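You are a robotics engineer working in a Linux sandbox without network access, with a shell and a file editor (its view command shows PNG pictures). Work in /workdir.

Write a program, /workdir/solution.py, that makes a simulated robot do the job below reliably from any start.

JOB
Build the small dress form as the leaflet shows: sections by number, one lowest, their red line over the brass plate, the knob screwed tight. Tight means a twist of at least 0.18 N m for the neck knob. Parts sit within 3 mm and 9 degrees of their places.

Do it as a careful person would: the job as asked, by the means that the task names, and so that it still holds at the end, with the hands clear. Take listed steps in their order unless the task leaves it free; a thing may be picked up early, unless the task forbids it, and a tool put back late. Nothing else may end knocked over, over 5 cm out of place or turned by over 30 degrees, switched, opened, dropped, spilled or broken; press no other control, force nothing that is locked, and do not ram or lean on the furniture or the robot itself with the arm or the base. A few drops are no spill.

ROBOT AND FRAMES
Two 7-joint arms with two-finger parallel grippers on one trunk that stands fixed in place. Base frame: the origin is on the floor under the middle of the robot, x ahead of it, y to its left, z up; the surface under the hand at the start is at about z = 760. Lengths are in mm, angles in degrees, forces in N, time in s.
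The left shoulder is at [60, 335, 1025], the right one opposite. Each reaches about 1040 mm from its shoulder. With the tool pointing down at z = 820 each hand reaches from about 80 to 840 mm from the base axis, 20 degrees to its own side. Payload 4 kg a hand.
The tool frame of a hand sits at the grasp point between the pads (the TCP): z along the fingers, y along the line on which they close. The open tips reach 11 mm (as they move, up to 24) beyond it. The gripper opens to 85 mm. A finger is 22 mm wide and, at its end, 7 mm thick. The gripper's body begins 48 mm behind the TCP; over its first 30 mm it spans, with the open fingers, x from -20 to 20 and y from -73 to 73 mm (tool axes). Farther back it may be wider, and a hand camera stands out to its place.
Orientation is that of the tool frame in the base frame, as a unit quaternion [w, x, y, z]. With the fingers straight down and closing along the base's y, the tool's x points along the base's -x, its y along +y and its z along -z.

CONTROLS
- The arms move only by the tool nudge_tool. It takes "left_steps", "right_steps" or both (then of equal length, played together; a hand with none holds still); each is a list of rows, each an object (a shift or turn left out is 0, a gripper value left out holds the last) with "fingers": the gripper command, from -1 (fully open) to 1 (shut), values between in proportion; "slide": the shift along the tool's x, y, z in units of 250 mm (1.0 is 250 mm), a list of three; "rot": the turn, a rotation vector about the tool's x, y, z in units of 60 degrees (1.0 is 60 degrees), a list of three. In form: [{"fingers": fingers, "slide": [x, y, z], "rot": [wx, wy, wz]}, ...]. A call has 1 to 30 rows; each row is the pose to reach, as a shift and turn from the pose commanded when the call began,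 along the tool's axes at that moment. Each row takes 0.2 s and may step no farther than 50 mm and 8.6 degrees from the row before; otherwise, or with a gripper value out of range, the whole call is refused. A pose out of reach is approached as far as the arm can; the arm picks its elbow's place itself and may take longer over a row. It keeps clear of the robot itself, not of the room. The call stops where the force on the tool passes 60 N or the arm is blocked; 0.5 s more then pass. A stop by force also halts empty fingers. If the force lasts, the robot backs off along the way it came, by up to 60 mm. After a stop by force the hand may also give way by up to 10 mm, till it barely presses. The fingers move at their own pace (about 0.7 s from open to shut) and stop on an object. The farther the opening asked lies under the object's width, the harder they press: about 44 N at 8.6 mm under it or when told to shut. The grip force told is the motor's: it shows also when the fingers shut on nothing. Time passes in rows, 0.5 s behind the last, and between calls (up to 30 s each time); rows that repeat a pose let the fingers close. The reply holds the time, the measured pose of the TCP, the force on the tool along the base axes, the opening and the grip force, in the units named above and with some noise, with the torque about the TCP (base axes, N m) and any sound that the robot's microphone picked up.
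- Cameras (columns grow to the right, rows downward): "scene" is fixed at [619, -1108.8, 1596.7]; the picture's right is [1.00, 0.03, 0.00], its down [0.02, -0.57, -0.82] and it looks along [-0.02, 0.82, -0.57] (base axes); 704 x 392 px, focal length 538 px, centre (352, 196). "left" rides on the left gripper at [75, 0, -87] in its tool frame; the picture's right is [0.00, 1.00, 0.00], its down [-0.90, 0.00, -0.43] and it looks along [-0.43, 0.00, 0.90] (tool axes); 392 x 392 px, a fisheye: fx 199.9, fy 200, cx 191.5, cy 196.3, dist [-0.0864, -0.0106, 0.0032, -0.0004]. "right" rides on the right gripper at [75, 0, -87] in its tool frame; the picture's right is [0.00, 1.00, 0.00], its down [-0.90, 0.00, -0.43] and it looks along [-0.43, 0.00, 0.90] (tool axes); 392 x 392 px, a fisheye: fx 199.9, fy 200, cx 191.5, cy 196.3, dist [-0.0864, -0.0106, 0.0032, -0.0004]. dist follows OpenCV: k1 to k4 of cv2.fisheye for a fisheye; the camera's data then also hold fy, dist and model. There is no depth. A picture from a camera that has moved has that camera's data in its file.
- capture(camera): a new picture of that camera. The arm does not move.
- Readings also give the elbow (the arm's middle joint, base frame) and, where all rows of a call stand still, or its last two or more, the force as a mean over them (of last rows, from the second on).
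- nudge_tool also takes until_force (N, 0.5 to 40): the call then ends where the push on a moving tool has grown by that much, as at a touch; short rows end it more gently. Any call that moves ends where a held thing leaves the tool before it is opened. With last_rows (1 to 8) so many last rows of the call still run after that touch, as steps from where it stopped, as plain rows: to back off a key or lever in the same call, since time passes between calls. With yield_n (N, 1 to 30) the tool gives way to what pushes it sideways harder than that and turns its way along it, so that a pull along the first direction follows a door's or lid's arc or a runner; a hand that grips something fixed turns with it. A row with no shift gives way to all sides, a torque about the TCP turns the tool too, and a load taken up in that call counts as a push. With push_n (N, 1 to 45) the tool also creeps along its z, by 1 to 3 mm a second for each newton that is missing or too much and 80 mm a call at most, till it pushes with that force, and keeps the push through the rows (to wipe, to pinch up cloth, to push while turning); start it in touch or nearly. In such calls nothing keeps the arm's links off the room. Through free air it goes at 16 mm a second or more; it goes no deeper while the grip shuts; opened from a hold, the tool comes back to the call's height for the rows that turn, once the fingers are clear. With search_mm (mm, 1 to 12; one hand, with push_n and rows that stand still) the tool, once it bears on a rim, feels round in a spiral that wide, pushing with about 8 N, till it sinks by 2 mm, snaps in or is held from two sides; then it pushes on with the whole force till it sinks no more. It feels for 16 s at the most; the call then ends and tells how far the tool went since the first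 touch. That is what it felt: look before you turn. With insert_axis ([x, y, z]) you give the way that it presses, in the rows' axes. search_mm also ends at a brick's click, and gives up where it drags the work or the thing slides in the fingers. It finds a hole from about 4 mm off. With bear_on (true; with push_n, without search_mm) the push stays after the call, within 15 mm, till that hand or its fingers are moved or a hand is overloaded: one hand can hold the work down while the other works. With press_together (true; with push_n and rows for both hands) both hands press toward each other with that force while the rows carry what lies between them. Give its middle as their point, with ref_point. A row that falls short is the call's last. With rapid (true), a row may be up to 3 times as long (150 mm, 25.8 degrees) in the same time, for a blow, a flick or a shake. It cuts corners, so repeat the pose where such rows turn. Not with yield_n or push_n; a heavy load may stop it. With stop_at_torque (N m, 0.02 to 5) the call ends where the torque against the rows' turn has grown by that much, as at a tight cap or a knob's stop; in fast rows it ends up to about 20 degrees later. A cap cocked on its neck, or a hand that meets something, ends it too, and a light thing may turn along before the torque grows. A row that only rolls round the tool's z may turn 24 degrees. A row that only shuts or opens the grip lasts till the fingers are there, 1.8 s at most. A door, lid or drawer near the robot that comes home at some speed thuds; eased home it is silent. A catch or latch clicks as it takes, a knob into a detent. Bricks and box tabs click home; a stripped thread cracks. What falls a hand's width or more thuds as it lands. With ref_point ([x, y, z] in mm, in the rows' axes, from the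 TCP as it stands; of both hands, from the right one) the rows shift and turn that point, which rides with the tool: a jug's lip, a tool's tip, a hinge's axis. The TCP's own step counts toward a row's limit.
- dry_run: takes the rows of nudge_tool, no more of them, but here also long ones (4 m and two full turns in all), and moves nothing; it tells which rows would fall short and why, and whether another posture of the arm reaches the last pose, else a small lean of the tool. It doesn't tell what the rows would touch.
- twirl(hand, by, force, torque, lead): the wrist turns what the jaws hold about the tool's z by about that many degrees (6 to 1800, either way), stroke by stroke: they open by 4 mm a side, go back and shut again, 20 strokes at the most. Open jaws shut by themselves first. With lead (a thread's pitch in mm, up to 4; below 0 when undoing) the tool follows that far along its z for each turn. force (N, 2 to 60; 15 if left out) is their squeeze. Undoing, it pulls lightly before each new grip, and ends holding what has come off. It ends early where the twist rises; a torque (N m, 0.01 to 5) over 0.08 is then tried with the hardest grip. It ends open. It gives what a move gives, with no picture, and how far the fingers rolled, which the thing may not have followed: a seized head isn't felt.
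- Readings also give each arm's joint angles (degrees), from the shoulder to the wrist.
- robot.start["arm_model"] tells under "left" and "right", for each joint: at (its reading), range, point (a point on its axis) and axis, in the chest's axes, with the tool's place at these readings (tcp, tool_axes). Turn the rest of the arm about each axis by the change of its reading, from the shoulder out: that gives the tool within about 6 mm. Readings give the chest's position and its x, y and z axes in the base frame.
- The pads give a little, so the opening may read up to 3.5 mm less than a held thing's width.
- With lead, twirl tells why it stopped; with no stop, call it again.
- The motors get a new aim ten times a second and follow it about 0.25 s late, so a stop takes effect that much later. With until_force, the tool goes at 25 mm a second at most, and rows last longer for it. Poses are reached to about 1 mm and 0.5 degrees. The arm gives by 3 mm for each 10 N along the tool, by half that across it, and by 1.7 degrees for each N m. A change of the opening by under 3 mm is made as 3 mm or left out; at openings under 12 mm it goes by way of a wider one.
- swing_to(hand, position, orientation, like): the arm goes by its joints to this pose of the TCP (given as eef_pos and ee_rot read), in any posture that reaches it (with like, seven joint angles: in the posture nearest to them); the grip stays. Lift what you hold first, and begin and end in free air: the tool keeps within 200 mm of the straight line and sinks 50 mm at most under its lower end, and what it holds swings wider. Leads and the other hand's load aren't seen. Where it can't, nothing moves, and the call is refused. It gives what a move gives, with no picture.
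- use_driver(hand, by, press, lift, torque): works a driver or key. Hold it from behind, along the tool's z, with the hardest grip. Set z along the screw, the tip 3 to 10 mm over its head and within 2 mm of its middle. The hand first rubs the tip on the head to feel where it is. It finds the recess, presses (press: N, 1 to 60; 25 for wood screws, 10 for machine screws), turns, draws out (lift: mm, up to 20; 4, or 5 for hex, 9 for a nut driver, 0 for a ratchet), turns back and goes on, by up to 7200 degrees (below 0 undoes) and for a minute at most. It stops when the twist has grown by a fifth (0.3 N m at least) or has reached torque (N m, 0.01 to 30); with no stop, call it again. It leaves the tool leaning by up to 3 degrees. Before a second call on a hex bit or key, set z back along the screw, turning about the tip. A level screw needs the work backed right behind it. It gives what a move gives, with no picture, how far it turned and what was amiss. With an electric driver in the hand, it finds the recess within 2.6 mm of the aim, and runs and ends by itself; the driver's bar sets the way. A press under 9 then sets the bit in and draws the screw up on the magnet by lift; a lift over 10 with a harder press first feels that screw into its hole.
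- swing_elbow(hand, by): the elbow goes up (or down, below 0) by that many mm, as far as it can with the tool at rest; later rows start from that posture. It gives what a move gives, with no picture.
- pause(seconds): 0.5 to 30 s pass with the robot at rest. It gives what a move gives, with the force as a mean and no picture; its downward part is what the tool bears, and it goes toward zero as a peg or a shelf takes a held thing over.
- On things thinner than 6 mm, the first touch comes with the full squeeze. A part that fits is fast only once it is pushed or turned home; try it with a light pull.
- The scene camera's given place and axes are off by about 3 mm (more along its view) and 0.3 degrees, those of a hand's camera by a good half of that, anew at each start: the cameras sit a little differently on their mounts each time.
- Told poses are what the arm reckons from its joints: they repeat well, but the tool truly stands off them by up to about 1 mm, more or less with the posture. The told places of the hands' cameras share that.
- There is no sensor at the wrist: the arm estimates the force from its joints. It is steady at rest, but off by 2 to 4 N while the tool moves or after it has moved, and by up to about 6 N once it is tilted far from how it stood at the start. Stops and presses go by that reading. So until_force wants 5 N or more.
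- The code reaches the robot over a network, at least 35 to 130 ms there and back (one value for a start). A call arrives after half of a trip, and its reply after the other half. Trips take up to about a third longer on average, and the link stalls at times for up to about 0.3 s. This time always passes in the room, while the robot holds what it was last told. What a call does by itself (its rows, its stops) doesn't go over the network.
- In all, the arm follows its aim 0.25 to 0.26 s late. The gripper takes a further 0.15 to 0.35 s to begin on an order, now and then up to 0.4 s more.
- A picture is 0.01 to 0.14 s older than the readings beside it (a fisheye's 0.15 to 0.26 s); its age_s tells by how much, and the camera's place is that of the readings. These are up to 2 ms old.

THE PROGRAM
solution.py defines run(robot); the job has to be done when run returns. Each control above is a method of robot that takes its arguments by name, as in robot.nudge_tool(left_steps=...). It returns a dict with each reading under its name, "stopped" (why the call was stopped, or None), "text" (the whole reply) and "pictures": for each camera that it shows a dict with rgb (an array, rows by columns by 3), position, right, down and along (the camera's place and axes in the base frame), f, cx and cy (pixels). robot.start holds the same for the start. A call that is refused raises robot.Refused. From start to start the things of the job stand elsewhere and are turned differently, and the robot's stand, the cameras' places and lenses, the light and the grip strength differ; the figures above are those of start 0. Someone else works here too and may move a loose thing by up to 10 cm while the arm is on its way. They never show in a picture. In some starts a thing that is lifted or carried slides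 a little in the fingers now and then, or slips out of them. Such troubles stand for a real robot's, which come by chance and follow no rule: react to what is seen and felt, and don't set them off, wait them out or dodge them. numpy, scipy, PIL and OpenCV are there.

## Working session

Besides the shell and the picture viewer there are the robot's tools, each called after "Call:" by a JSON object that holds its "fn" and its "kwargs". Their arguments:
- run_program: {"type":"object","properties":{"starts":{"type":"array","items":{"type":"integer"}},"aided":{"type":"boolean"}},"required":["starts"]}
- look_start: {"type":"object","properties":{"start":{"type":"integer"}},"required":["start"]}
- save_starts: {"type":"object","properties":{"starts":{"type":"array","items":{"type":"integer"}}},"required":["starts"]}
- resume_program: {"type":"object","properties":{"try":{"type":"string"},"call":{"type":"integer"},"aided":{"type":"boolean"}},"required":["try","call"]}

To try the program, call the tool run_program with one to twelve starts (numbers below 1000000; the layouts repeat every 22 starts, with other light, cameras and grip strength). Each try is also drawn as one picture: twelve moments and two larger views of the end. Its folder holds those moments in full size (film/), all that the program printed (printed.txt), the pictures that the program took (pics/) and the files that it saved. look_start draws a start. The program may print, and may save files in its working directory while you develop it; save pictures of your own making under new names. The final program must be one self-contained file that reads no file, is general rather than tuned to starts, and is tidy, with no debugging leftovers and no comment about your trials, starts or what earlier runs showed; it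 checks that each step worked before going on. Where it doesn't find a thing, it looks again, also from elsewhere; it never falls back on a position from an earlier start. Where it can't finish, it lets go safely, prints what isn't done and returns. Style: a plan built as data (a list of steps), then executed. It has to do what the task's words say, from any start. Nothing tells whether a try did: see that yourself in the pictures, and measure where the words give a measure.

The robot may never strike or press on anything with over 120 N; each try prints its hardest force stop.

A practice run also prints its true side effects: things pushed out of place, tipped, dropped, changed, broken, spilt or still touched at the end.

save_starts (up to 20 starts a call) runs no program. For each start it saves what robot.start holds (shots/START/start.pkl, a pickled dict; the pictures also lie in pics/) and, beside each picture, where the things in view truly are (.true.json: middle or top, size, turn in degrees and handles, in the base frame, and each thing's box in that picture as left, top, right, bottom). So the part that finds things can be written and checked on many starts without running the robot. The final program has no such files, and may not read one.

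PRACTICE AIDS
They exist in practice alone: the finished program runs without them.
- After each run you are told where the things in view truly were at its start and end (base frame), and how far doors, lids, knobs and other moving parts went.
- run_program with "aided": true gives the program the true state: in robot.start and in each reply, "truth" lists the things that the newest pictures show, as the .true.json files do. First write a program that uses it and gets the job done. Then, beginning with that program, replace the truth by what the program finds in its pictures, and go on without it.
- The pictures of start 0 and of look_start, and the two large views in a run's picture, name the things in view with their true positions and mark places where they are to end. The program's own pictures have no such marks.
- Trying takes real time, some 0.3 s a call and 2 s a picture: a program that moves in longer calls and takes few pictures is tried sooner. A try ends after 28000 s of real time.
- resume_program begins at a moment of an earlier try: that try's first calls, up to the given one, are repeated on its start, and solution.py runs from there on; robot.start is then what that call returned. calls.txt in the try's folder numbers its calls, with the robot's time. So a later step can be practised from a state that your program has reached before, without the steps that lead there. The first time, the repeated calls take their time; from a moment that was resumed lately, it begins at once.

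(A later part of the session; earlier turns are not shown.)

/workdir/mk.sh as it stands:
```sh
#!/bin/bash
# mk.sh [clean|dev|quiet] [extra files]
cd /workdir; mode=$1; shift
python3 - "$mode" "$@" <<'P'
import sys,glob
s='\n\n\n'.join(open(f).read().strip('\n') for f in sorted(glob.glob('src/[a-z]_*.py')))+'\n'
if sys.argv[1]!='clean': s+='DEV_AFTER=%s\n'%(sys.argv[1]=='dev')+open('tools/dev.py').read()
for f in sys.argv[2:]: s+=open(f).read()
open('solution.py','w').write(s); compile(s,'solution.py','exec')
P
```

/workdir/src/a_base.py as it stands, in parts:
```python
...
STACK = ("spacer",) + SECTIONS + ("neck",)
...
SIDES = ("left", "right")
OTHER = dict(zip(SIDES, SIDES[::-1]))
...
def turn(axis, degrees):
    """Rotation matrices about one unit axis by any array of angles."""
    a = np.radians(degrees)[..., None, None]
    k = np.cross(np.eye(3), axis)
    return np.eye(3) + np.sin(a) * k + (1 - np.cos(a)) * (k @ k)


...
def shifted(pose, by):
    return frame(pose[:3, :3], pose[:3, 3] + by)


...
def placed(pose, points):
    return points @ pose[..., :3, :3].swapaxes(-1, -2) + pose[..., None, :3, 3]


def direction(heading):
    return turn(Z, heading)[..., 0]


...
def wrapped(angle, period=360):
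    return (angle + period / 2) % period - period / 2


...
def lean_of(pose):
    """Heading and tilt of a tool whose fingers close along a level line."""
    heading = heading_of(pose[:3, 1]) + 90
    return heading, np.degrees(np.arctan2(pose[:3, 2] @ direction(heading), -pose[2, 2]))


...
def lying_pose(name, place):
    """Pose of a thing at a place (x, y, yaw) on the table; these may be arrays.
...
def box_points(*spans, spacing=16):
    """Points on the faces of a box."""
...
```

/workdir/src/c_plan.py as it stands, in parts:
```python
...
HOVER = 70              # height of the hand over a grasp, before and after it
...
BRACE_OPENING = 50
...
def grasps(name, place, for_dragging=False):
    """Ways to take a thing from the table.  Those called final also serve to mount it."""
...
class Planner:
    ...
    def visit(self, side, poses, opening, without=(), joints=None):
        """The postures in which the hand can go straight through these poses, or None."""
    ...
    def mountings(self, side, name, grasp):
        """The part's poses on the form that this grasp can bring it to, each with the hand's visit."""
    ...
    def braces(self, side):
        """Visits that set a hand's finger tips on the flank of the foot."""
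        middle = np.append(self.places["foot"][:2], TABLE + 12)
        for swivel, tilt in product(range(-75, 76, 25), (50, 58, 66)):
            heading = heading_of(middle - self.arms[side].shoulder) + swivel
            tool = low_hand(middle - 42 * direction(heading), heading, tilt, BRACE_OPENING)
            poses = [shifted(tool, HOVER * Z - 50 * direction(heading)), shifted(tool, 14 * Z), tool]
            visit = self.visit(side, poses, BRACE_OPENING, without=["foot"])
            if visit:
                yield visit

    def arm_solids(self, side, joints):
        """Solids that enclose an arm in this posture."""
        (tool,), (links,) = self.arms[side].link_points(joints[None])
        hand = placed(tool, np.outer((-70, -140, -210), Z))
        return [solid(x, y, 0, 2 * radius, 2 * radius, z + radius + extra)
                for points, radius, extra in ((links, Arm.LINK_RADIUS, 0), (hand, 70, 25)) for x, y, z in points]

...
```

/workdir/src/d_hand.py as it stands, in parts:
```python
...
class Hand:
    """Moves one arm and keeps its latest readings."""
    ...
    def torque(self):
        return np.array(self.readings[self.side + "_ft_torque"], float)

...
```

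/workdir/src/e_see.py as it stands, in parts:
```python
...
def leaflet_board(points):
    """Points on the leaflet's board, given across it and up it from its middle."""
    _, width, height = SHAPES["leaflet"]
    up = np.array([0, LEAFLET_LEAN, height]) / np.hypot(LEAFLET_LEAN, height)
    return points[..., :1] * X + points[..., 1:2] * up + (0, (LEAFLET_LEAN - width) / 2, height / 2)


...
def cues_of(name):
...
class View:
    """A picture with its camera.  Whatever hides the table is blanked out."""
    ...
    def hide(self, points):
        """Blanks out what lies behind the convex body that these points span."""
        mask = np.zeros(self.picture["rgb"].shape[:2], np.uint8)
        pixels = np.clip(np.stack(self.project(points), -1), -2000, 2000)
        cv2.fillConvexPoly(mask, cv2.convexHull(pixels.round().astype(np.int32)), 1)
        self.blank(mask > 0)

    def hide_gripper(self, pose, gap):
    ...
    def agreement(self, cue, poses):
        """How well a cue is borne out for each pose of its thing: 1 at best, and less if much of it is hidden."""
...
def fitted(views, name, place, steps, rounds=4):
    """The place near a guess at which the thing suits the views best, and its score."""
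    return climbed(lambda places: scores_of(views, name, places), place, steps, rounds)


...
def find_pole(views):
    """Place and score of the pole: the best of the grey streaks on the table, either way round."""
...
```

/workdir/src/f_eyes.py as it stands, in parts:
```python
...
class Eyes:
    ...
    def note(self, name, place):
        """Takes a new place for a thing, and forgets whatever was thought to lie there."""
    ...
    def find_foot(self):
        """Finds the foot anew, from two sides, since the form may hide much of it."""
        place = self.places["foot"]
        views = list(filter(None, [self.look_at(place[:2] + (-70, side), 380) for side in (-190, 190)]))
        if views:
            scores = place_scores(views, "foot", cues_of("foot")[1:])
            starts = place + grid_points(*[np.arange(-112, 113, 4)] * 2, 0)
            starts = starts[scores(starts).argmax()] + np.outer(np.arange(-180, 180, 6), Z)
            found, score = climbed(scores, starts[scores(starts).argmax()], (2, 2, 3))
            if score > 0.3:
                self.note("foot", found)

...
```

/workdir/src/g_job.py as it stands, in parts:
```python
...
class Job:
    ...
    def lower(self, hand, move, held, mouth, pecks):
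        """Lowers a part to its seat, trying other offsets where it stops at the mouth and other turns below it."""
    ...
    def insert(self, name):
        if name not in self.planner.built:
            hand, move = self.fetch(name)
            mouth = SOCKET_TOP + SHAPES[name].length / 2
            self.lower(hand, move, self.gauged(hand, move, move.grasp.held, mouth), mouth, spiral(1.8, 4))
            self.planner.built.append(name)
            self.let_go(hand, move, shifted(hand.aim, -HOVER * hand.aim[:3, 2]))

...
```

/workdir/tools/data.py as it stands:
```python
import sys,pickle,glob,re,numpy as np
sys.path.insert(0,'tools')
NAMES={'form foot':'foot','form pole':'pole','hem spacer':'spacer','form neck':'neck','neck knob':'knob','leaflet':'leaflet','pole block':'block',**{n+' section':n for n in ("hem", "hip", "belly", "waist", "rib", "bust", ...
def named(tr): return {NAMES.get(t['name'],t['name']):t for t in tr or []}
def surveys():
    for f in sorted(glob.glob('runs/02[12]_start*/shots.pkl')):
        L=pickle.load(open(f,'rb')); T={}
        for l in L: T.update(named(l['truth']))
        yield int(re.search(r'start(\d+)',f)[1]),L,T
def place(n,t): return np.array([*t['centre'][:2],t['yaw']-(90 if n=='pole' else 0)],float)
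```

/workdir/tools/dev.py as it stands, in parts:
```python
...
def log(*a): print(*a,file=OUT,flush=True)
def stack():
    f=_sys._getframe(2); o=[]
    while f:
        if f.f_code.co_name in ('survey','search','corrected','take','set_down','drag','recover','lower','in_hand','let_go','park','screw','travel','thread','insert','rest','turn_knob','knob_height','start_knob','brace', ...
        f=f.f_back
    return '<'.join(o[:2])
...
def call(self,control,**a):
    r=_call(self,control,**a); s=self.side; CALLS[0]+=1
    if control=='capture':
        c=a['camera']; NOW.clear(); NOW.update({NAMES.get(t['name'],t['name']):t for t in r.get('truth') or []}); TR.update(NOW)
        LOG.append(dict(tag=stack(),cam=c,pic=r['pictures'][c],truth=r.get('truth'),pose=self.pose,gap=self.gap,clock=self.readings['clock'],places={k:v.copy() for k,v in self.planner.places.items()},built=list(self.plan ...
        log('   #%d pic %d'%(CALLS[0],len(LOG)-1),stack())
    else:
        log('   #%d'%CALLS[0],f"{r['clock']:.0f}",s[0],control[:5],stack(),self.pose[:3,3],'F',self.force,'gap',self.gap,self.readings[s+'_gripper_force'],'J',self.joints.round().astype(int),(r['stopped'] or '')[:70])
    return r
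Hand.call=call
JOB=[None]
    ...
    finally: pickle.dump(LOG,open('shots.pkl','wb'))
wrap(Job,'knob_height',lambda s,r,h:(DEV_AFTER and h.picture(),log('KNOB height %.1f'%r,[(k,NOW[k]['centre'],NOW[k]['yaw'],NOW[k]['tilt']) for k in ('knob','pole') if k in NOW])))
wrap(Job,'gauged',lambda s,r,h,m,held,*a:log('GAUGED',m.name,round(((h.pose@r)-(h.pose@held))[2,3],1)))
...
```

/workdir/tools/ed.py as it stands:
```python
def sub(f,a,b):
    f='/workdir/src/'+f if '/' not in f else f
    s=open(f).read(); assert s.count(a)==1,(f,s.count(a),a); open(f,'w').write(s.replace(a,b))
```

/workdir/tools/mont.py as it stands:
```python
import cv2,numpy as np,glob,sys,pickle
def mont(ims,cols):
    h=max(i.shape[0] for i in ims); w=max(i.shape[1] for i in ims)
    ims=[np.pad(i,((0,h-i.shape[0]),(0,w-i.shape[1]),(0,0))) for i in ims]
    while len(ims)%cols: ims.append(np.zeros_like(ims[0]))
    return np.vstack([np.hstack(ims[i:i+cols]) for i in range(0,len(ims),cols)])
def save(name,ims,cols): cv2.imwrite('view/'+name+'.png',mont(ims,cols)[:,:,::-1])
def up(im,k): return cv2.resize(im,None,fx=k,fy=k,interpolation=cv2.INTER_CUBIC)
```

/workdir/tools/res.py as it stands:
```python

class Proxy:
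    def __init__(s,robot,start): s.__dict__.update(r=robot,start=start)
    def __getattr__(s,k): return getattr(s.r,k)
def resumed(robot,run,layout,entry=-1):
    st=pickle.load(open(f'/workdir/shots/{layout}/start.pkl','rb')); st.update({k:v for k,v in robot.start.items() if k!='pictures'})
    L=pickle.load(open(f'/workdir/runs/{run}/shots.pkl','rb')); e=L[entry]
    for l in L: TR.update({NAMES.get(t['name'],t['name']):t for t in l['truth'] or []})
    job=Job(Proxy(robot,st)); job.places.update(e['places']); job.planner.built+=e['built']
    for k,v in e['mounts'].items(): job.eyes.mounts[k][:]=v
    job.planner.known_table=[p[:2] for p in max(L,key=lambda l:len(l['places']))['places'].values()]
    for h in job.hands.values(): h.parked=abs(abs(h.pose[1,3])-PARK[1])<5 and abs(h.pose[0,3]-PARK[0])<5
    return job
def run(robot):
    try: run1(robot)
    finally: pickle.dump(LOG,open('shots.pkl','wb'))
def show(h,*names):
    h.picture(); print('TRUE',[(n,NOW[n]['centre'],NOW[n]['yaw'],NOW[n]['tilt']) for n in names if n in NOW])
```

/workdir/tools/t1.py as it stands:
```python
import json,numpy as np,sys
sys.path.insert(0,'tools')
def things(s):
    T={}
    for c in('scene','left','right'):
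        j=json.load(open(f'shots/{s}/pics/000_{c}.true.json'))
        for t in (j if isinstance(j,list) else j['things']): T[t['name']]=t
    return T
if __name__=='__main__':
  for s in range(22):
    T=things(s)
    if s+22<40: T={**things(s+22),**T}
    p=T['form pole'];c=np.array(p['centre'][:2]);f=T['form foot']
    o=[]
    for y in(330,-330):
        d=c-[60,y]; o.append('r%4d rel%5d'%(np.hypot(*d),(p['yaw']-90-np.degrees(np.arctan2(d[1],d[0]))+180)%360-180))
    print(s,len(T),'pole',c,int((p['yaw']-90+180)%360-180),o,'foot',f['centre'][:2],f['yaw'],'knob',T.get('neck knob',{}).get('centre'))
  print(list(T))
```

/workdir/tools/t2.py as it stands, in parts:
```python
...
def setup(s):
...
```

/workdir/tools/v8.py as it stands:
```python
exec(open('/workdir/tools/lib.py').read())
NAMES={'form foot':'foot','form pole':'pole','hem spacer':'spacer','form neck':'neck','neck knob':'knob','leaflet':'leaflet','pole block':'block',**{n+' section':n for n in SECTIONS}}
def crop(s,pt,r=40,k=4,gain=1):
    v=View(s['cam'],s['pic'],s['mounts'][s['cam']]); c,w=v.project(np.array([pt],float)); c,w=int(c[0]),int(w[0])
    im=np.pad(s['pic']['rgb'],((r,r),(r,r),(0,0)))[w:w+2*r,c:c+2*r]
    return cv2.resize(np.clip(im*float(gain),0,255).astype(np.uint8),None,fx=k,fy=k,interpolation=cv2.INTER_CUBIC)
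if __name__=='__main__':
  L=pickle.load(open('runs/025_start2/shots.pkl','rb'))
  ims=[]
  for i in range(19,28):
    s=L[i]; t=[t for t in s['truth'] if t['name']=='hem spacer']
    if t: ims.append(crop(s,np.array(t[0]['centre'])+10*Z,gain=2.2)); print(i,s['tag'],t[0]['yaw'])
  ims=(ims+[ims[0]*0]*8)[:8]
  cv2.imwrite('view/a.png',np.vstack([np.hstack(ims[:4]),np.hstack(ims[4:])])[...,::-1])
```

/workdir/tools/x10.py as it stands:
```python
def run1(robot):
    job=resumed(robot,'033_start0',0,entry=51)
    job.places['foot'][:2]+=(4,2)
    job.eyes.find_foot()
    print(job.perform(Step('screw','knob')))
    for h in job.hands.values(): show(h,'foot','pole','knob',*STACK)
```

```bash
cd /workdir && grep -v '^   #' runs/034_start0/log.txt | cut -c1-200 | head; cat tools/lib.py; cat > tools/t5.py <<'E'
exec(open('tools/t2.py').read().split("if __name__")[0])
import functools
for s in map(int,sys.argv[1:]):
    st,P=setup(s)
    for n in ('pole',)+STACK+('knob',): P.places.pop(n,0); P.built.append(n)
    P.built.pop()
    o=[]
    for w in SIDES:
      for tilt in (0,25):
        g=[g for g in grasps('knob',np.array([500,0,0.])) if abs(lean_of(g.pose)[1]-tilt)<1][0]
        P.bracing={}
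        m=list(P.mountings(w,'knob',g))
        if not m: o.append(f'{w[0]}{tilt}:-'); continue
        P.built.append('knob'); B=list(P.braces(OTHER[w])); ok=0
        for b in B:
            P.bracing={OTHER[w]:P.arm_solids(OTHER[w],b.exit[b.cost.argmin()])}
            ok+=bool(P.visit(w,m[0][1].poses,40,without=['form']))
            P.bracing={}
        P.built.pop()
        o.append(f'{w[0]}{tilt}:{ok}/{len(B)}')
    print(s,P.places['foot'],*o,flush=True)
E
./mk.sh clean; python3 tools/t5.py 0 1 2
```

```text
FOOT [732.2  66.9 314.2] [ 0.2 -3.1 -3.8]
MOVE knob mount left [-50.  25.]
NOTICE knob True [-1.1 -0.4  0. ] wrong: []
REFIT score 0.75
INHAND knob change [ 0.1 -0.   0. ] 0.0 err [-0.4  1.3 -0. ] (np.float64(0.0), 0)
TROUBLE the hands do not both get to the form
TROUBLE the hands do not both get to the form
TROUBLE the hands do not both get to the form
TROUBLE the hands do not both get to the form
TROUBLE the hands do not both get to the form
import sys,glob,time; sys.path.insert(0,'tools')
for f in sorted(glob.glob('src/[a-z]_*.py')): exec(compile(open(f).read(),f,'exec'))
from data import surveys,named,pickle,place as true_place
from mont import save,up
np.set_printoptions(precision=1,suppress=True,linewidth=200)
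def mkview(l,T=None,mount=None):
    v=View(l['cam'],l['pic'],np.zeros(6) if mount is None else mount)
    if l['cam']!='scene': v.hide_gripper(l['pose'],l['gap'])
    if T: v.hide(placed(lying_pose('leaflet',true_place('leaflet',T['leaflet'])),leaflet_board(box_points((-215,215),(-152,152),(0,0),spacing=40))))
    return v
0 [727.  67. -40.] l0:- l25:0/0 r0:- r25:-
1 [685. 118. 143.] l0:- l25:0/0 r0:- r25:-
2 [582. -27. 146.] l0:- l25:0/0 r0:0/0 r25:0/0
```

```bash
cd /workdir && cat > /tmp/e2.py <<'E'
import sys; sys.path.insert(0,'tools')
from ed import sub
sub('c_plan.py','''(50, 58, 66)):''','''(56, 64)):''')
sub('c_plan.py','''            poses = [shifted(tool, HOVER * Z - 50 * direction(heading)), shifted(tool, 14 * Z), tool]
            visit = self.visit(side, poses, BRACE_OPENING, without=["foot"])''','''            poses = [shifted(tool, 50 * Z - 80 * direction(heading)), shifted(tool, 12 * Z), tool]
            visit = self.visit(side, poses, BRACE_OPENING, without=["foot", "form"])''')
sub('f_eyes.py','''            if score > 0.3:
                self.note("foot", found)''','''            if score > 0.3 and np.linalg.norm(found[:2] - place[:2]) > 6:
                self.note("foot", found)''')
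E
python3 /tmp/e2.py; for i in 0 1 2 3; do python3 tools/t5.py $(seq $i 4 21) > /tmp/t5_$i.txt & done; wait; sort -n /tmp/t5_*.txt
```

```text
0 [727.  67. -40.] l0:- l25:10/10 r0:- r25:-
1 [685. 118. 143.] l0:- l25:10/10 r0:- r25:-
2 [582. -27. 146.] l0:- l25:10/12 r0:10/10 r25:10/10
3 [528. -11. -14.] l0:8/8 l25:6/8 r0:11/11 r25:8/11
4 [587. -41. -91.] l0:- l25:8/12 r0:10/10 r25:10/10
5 [581. 127. -43.] l0:12/12 l25:12/12 r0:- r25:5/8
6 [674.  10. 138.] l0:- l25:14/14 r0:- r25:12/12
7 [585. -11. 125.] l0:12/12 l25:11/12 r0:11/11 r25:10/11
8 [562. 121. -22.] l0:11/11 l25:11/11 r0:- r25:5/8
9 [624. -81.  16.] l0:- l25:10/12 r0:12/12 r25:12/12
10 [689.  35. -79.] l0:- l25:10/10 r0:- r25:12/12
11 [ 686.  107. -116.] l0:- l25:10/10 r0:- r25:-
12 [709. -31. -48.] l0:- l25:14/14 r0:- r25:9/9
13 [ 656. -148.  -66.] l0:- l25:- r0:10/10 r25:10/10
14 [ 672.    4. -125.] l0:- l25:14/14 r0:- r25:12/12
15 [661. -47.  50.] l0:- l25:13/13 r0:- r25:12/12
16 [689.  31. -63.] l0:- l25:10/10 r0:- r25:12/12
17 [680.  39. 169.] l0:- l25:12/12 r0:- r25:12/12
18 [725. -63.   7.] l0:- l25:- r0:- r25:10/10
19 [654.  66. -63.] l0:- l25:14/14 r0:- r25:11/11
20 [586. -45.  49.] l0:- l25:8/12 r0:11/11 r25:11/11
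21 [751. 132. 133.] l0:- l25:10/10 r0:- r25:-
```

```bash
cd /workdir && sed -i '/find_foot/d' tools/x10.py && ./mk.sh dev tools/res.py tools/x10.py && echo ok
```

```text
ok
```

Call:
{"fn": "resume_program", "kwargs": {"try": "033_start0", "call": 413, "aided": true}}

```text
start 0: the program ran to its end; ended at 1115 s after 112 calls; force stops 0; side effects: none; picture: runs/035_start0/film.png
truly, at the start (base frame, mm): form foot middle [727.0, 67.0, 777.0], turned -40.0 degrees; form pole middle [794.0, -288.0, 770.0], turned 45.0 degrees; hem spacer middle [587.0, -103.0, 770.0], turned -42.0 degrees; hem section middle [418.0, 301.0, 772.0], turned 43.0 degrees; hip section middle [717.0, -126.0, 772.0], turned -105.0 degrees; belly section middle [618.0, 186.0, 771.0], turned -33.0 degrees; waist section middle [626.0, -190.0, 771.0], turned -15.0 degrees; rib section middle [498.0, 150.0, 771.0], turned 43.0 degrees; bust section middle [564.0, 338.0, 773.0], turned -52.0 degrees; shoulder section middle [519.0, 265.0, 773.0], turned -51.0 degrees; form neck middle [533.0, -51.0, 770.0], turned -103.0 degrees; neck knob middle [850.0, -33.0, 775.0], turned -110.0 degrees; pole block middle [861.0, -236.0, 777.0], turned -68.0 degrees
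truly, at the end (base frame, mm): form foot middle [733.0, 70.0, 777.0], turned -42.0 degrees; form pole middle [733.0, 70.0, 892.0], turned 133.0 degrees; hem spacer middle [733.0, 70.0, 808.0], turned -44.0 degrees; hem section middle [733.0, 70.0, 830.0], turned -43.0 degrees; hip section middle [733.0, 70.0, 854.0], turned -43.0 degrees; belly section middle [733.0, 70.0, 877.0], turned -43.0 degrees; waist section middle [733.0, 70.0, 899.0], turned -43.0 degrees; rib section middle [732.0, 69.0, 921.0], turned -42.0 degrees; bust section middle [731.0, 68.0, 945.0], turned -42.0 degrees; shoulder section middle [732.0, 70.0, 971.0], turned -43.0 degrees; form neck middle [733.0, 70.0, 994.0], turned -47.0 degrees; neck knob middle [733.0, 70.0, 1019.0], turned -68.0 degrees; pole block middle [861.0, -236.0, 777.0], turned -68.0 degrees; leaflet middle [843.0, 330.0, 893.0], turned -63.0 degrees
True
TRUE [('foot', [733.0, 70.0, 777.0], -42.0, 0), ('pole', [733.0, 70.0, 892.0], 133.0, 0), ('knob', [733.0, 70.0, 1019.0], -68.0, 0), ('spacer', [733.0, 70.0, 808.0], -44.0, 0), ('hem', [733.0, 70.0, 830.0], -43.0, 0), ('hip', [733.0, 70.0, 854.0], -43.0, 0), ('belly', [733.0, 70.0, 877.0], -43.0, 0), ('waist', [733.0, 70.0, 899.0], -43.0, 0), ('rib', [732.0, 69.0, 921.0], -42.0, 0), ('bust', [731.0, 68.0, 945.0], -42.0, 0), ('shoulder', [732.0, 70.0, 971.0], -43.0, 0), ('neck', [733.0, 70.0, 994.0], -47.0, 0)]
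TRUE [('foot', [733.0, 70.0, 777.0], -42.0, 0), ('pole', [733.0, 70.0, 892.0], 133.0, 0), ('knob', [733.0, 70.0, 1019.0], -68.0, 0), ('spacer', [733.0, 70.0, 808.0], -44.0, 0), ('hem', [733.0, 70.0, 830.0], -43.0, 0), ('hip', [733.0, 70.0, 854.0], -43.0, 0), ('belly', [733.0, 70.0, 877.0], -43.0, 0), ('waist', [733.0, 70.0, 899.0], -43.0, 0), ('rib', [732.0, 69.0, 921.0], -42.0, 0), ('bust', [731.0, 68.0, 945.0], -42.0, 0), ('shoulder', [732.0, 70.0, 971.0], -43.0, 0), ('neck', [733.0, 70.0, 994.0], -47.0, 0)]
```

```bash
cd /workdir && grep -v 'turn_knob' runs/035_start0/log.txt | cut -c1-135 | sed -n '24,75p'; grep -i -c 'crack\|sound' runs/035_start0/calls.txt; tail -3 runs/035_start0/calls.txt | cut -c1-200
```

```text
   #20 848 l nudge let_go<start_knob [ 732.4   73.6 1038.3] F [ 0.1 -1.8  1. ] gap 45.6 0.0 J [  2  57 -47  30  20  83  47] 
   #21 849 l nudge let_go<start_knob [ 732.9   73.7 1083.1] F [-0.1 -2.2 -2. ] gap 45.6 0.1 J [  7  59 -45  14  20  95  49] 
   #22 850 l nudge let_go<start_knob [ 732.8   73.  1083.5] F [-0.3 -1.2 -0.9] gap 85.2 0.0 J [  7  59 -45  14  20  95  49] 
   #23 854 l swing travel<park [ 319.4  520.2 1120.2] F [ 0.9  0.2 -0.3] gap 85.2 0.1 J [-36   1   0  92   0  87  17] 
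   #24 859 r swing travel<brace [711.8 -59.7 842.5] F [ 1.   0.1 -2.8] gap 85.2 0.1 J [-20  73 -51  67 -11  41  92] 
   #25 860 r nudge brace<screw [724.6  18.5 804.1] F [ 0.   0.1 -3.2] gap 49.9 0.0 J [-10  78 -50  61 -11  37  90] 
   #26 862 r nudge brace<screw [725.   18.7 794.1] F [ 0.2  0.3 -1.1] gap 49.9 0.4 J [-10  79 -50  60 -11  37  91] stopped in row 7 (ri
   #27 865 r nudge brace<screw [725.1  18.7 794. ] F [-7.1 -5.  20.1] gap 49.3 8.4 J [-11  80 -51  60 -11  37  92] 
   #28 867 l swing travel<screw [ 612.6  344.1 1122.7] F [ 0.1 -1.8 -0.2] gap 85.2 0.1 J [ -6  22 -13  67  11  76  -5] 
   #29 869 l swing travel<screw [ 725.4   71.3 1078.6] F [ 0.  -0.9 -0.2] gap 85.2 0.0 J [ 15  41 -17  48  14  68  -7] 
   #30 870 l nudge knob_height<screw [ 725.1   72.6 1077.9] F [ 0.6 -2.3 -1.2] gap 85.2 0.1 J [ 14  41 -17  48  14  67  -7] 
   #31 871 l nudge knob_height<screw [ 733.2   70.5 1078.4] F [ 0.9 -1.5 -1.6] gap 85.2 0.1 J [ 15  42 -17  45  14  69  -6] 
   #32 873 l nudge knob_height<screw [ 732.7   70.1 1077.8] F [ 1.1 -1.8  0.5] gap 0.0 33.9 J [ 15  42 -17  46  14  68  -6] 
   #33 875 l nudge knob_height<screw [ 733.5   70.3 1067.1] F [ 0.3 -2.   0.7] gap 0.0 33.9 J [ 14  42 -17  48  14  66  -6] stopped in 
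   #34 876 l nudge knob_height<screw [ 732.    70.3 1077.6] F [ 1.1 -2.4 -1.7] gap 0.0 35.2 J [ 15  42 -17  45  14  69  -6] 
   #35 878 l nudge knob_height<screw [ 732.3   70.3 1078.1] F [ 1.4 -3.3 -1.5] gap 40.0 0.1 J [ 15  42 -17  45  14  69  -6] 
   #36 pic 2 screw
KNOB height 6.8 [('knob', [733.0, 70.0, 1026.0], -144.0, 0), ('pole', [732.0, 70.0, 892.0], 134.0, 0)]
   #80 1046 l nudge knob_height<screw [ 731.6   74.3 1078.6] F [-0.2 -2.  -0.8] gap 40.0 0.0 J [  7  57 -32  18   8  93  51] 
   #81 1048 l nudge knob_height<screw [ 733.1   70.4 1078.6] F [ 0.7 -3.2 -2.3] gap 40.0 0.0 J [ 14  42 -18  45  15  69  -6] 
   #82 1050 l nudge knob_height<screw [ 733.3   70.4 1079.1] F [ 0.9 -3.7 -2.3] gap 0.0 35.2 J [ 14  42 -18  45  15  69  -6] 
   #83 1053 l nudge knob_height<screw [ 732.9   69.8 1060.3] F [-0.7 -1.2 -0.4] gap 0.0 35.4 J [ 14  42 -18  49  15  65  -7] stopped in
   #84 1054 l nudge knob_height<screw [ 731.8   69.2 1076.8] F [ 0.2 -1.3 -1.7] gap 0.0 35.2 J [ 15  43 -18  45  15  69  -6] 
   #85 1054 l nudge knob_height<screw [ 734.4   71.1 1079.7] F [ 0.8 -0.9  0.4] gap 0.0 35.4 J [ 14  43 -18  44  14  69  -6] 
   #86 1056 l nudge knob_height<screw [ 734.5   70.9 1079.8] F [ 2.2 -1.5  0.3] gap 40.0 0.0 J [ 14  43 -18  44  14  69  -6] 
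   #87 pic 3 screw
KNOB height -0.0 [('knob', [733.0, 70.0, 1019.0], 20.0, 0), ('pole', [733.0, 70.0, 892.0], 134.0, 0)]
   #100 1096 l nudge knob_height<screw [ 731.3   74.3 1077.6] F [ 1.  -0.8 -0.5] gap 40.0 0.0 J [  7  57 -35  18  10  92  50] 
   #101 1099 l nudge knob_height<screw [ 732.9   69.2 1078.4] F [ 0.  -2.1  0.2] gap 40.0 0.1 J [ 14  42 -18  45  15  69  -6] 
   #102 1100 l nudge knob_height<screw [ 733.1   69.4 1078.2] F [ 0.4 -2.3 -0.5] gap 0.0 35.5 J [ 14  43 -18  45  15  69  -6] 
   #103 1103 l nudge knob_height<screw [ 732.6   69.  1060. ] F [-0.1 -3.6  0.9] gap 0.0 35.0 J [ 13  43 -21  48  17  66  -8] stopped i
   #104 1104 l nudge knob_height<screw [ 733.7   70.6 1079.1] F [-1.3 -1.8 -1.5] gap 0.0 35.3 J [ 14  43 -20  44  17  70  -7] 
   #105 1106 l nudge knob_height<screw [ 734.1   70.6 1079.5] F [-0.1 -2.3 -0.7] gap 40.0 0.1 J [ 14  43 -20  44  17  70  -7] 
   #106 pic 4 screw
KNOB height -0.3 [('knob', [733.0, 70.0, 1019.0], -68.0, 0), ('pole', [733.0, 70.0, 892.0], 133.0, 0)]
   #107 1107 l nudge screw [ 733.9   70.5 1128.7] F [ 0.  -2.3 -1.7] gap 40.0 0.1 J [ 15  44 -20  32  17  80  -5] 
   #108 1111 l swing travel<park [ 320.   519.9 1119.9] F [1.1 0.4 0.8] gap 40.0 0.1 J [-36   1   1  92   0  87  16] 
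   #109 1113 r nudge unbrace<screw [710.3 -59.6 825.5] F [-0.2  0.  -2.7] gap 50.8 0.0 J [-20  74 -51  68 -10  39  92] 
   #110 1114 r nudge unbrace<screw [710.5 -59.4 825.5] F [ 0.  -0.2 -2.5] gap 84.9 0.1 J [-20  74 -51  68 -10  39  92] 
   #111 pic 5 
   #112 pic 6 
0
523 1114.5 s nudge_tool
524 1114.6 s capture
525 1114.8 s capture
```

View /workdir/runs/035_start0/film.png

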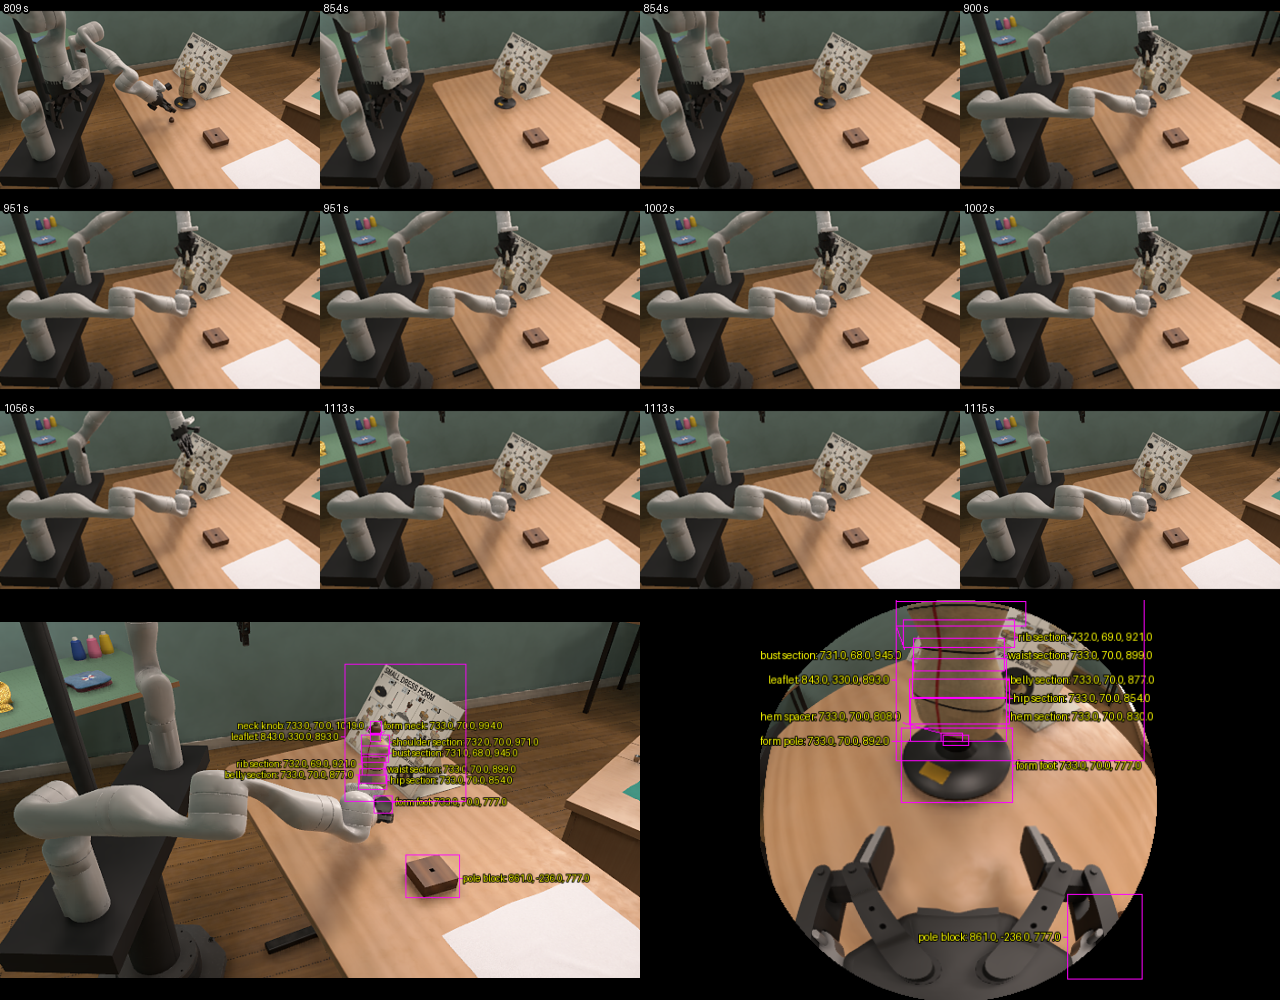

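```bash
cd /workdir && python3 - <<'E'
import sys; sys.path.insert(0,'tools')
from ed import sub
sub('/workdir/tools/dev.py',"""    return r
Hand.call=call""","""        snd=[l for l in r['text'].split('\\n') if 'sound' in l.lower() or 'hear' in l.lower()]
        if snd: log('SOUND',stack(),snd)
        if 'turn_knob' in stack() and self.gap<30: TQ.append(round(self.torque[2],2))
    return r
TQ=[]
Hand.call=call""")
sub('/workdir/tools/dev.py',"log('KNOB height %.1f'%r,","log('KNOB height %.1f'%r,'tq',*TQ[-7:],")
E
grep -v '^   #' runs/033_start9/log.txt | cut -c1-150 | head -32; grep -n 'pic' runs/033_start9/log.txt | sed -n 14,32p | awk '{print $4,$5}' | tr '\n' ' '
```

```text
NOTICE pole False  wrong: []
NOTICE pole False  wrong: []
NOTICE pole False  wrong: []
NOTICE pole True [ 3.2 -2.4 -0.5] wrong: []
SURVEY leaf[-0.4 -2.4  1.2] rib[0.1 1.3 1. ] foot[0.9 2.  0.2] bust[3.5 3.2 0.5] shou[ 1.5  1.2 -1. ] bell[0.6 1.1 0.2] hip[0.5 0.8 0.5] hem[-0.2  0.7
MOVE pole drag right [-2. 45.]
NOTICE pole True [   1.7    1.5 -178.2] wrong: [('pole', array([   1.7,    1.5, -178.2]))]
MOVE pole drag right [ 1. 30.]
NOTICE pole True [-0.2 -0.2  0.2] wrong: []
MOVE pole drag right [-1. 45.]
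NOTICE pole True [ 0.9 -1.  -1.2] wrong: []
MOVE pole stage right [-44.  20.]
NOTICE pole True [-0.8  1.4  0.3] wrong: []
MOVE pole mount right [ 90. -20.]
NOTICE pole True [  3.3 -57.9   0.2] wrong: [('pole', array([  3.3, -57.9,   0.2]))]
MOVE pole mount right [ 90. -20.]
NOTICE pole True [1.5 0.1 0.4] wrong: []
MOVE pole mount right [ 90. -20.]
NOTICE pole True [  3.3 -56.7   0.4] wrong: [('pole', array([  3.3, -56.7,   0.4]))]
MOVE pole mount right [ 90. -20.]
NOTICE pole True [ 1.7  0.1 -0.6] wrong: []
MOVE pole mount right [ 89. -20.]
NOTICE pole True [  3.6 -59.    0.2] wrong: [('pole', array([  3.6, -59. ,   0.2]))]
MOVE pole mount right [ 90. -20.]
NOTICE pole True [ 1.7  1.1 -0.2] wrong: []
TROUBLE the pole could not be brought to the foot
MOVE pole mount right [ 90. -20.]
NOTICE pole True [ 0.2 -1.9  0.4] wrong: []
SEATED pole True [ 0.3 -0.6 -1.7]
MOVE spacer mount right [53. 55.]
NOTICE spacer True [1.7 2.5 0.4] wrong: []
REFIT score 0.74
13 survey<survey 14 survey<survey 15 survey<survey 16 survey<survey 17 survey<survey 18 search<survey 19 search<survey 20 search<survey 21 search<survey 22 corrected<insert 23 corrected<insert 24 corrected<insert 25 corrected<insert 26 corrected<insert 27 corrected<insert 28 corrected<insert 29 corrected<insert 30 corrected<insert 31 corrected<insert 
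```

```bash
cd /workdir && cat > tools/v11.py <<'E'
exec(open('tools/v8.py').read().split("if __name__")[0])
L=pickle.load(open(sys.argv[1]+'/shots.pkl','rb'))
ims=[L[int(i)]['pic']['rgb'] for i in sys.argv[2:]]
cv2.imwrite('view/a.png',np.hstack(ims)[...,::-1])
E
python3 tools/v11.py runs/033_start9 22 26 27
```

```text
(no output)
```

View /workdir/view/a.png

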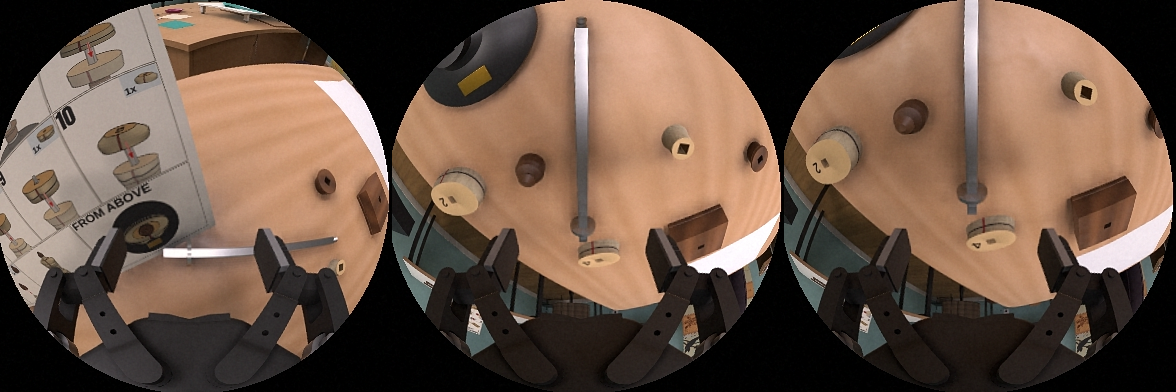

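```bash
cd /workdir && cat > tools/v12.py <<'E'
exec(open('tools/v8.py').read().split("if __name__")[0])
from multiprocessing import Pool
def items():
    for f in sorted(glob.glob('runs/0[2-9]*/shots.pkl')):
        for i,s in enumerate(pickle.load(open(f,'rb'))):
            t=[t for t in s['truth'] or [] if t['name']=='form pole']
            if t and 'pole' not in s['built'] and s['tag'].startswith('corrected<insert'): yield f[5:-10],i,s,np.array([*t[0]['centre'][:2],t[0]['yaw']-90.])
def mk(s):
    v=View(s['cam'],s['pic'],s['mounts'][s['cam']]); v.hide_gripper(s['pose'],s['gap'])
    v.hide(placed(lying_pose('leaflet',s['places']['leaflet']),leaflet_board(box_points((-215,215),(-152,152),(0,0),spacing=40)))); return v
def E(p,t):
    d=(p-t)[:2]@turn(Z,t[2])[:2,:2]; return np.array([*d,wrapped(p[2]-t[2])])
def one(it):
    n,i,s,t=it; v=mk(s); p,sc=find_pole([v]); tt,ts=fitted([v],'pole',t,(2,2,1))
    ag=lambda p:np.array([v.agreement(c,lying_pose('pole',p[None].T))[0] for c in cues_of('pole')])*100
    e=E(p,t)
    return np.abs(e).max()>4 or sc<.5, f'{n} {i} tilt {lean_of(s["pose"])[1]:.0f} err {e} {sc:.2f} {ag(p).round()} true {ts:.2f} {ag(tt).round()} {E(tt,t)}'
if __name__=='__main__':
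    R=Pool(4).map(one,list(items())); print(len(R))
    for b,l in R:
        if b: print(l)
E
python3 tools/v12.py
```

```text
Traceback (most recent call last):
  File "/workdir/tools/v12.py", line 19, in <module>
    R=Pool(4).map(one,list(items())); print(len(R))
                      ~~~~^^^^^^^^^
  File "/workdir/tools/v12.py", line 7, in items
    if t and 'pole' not in s['built'] and s['tag'].startswith('corrected<insert'): yield f[5:-10],i,s,np.array([*t[0]['centre'][:2],t[0]['yaw']-90.])
                           ~^^^^^^^^^
KeyError: 'built'
```

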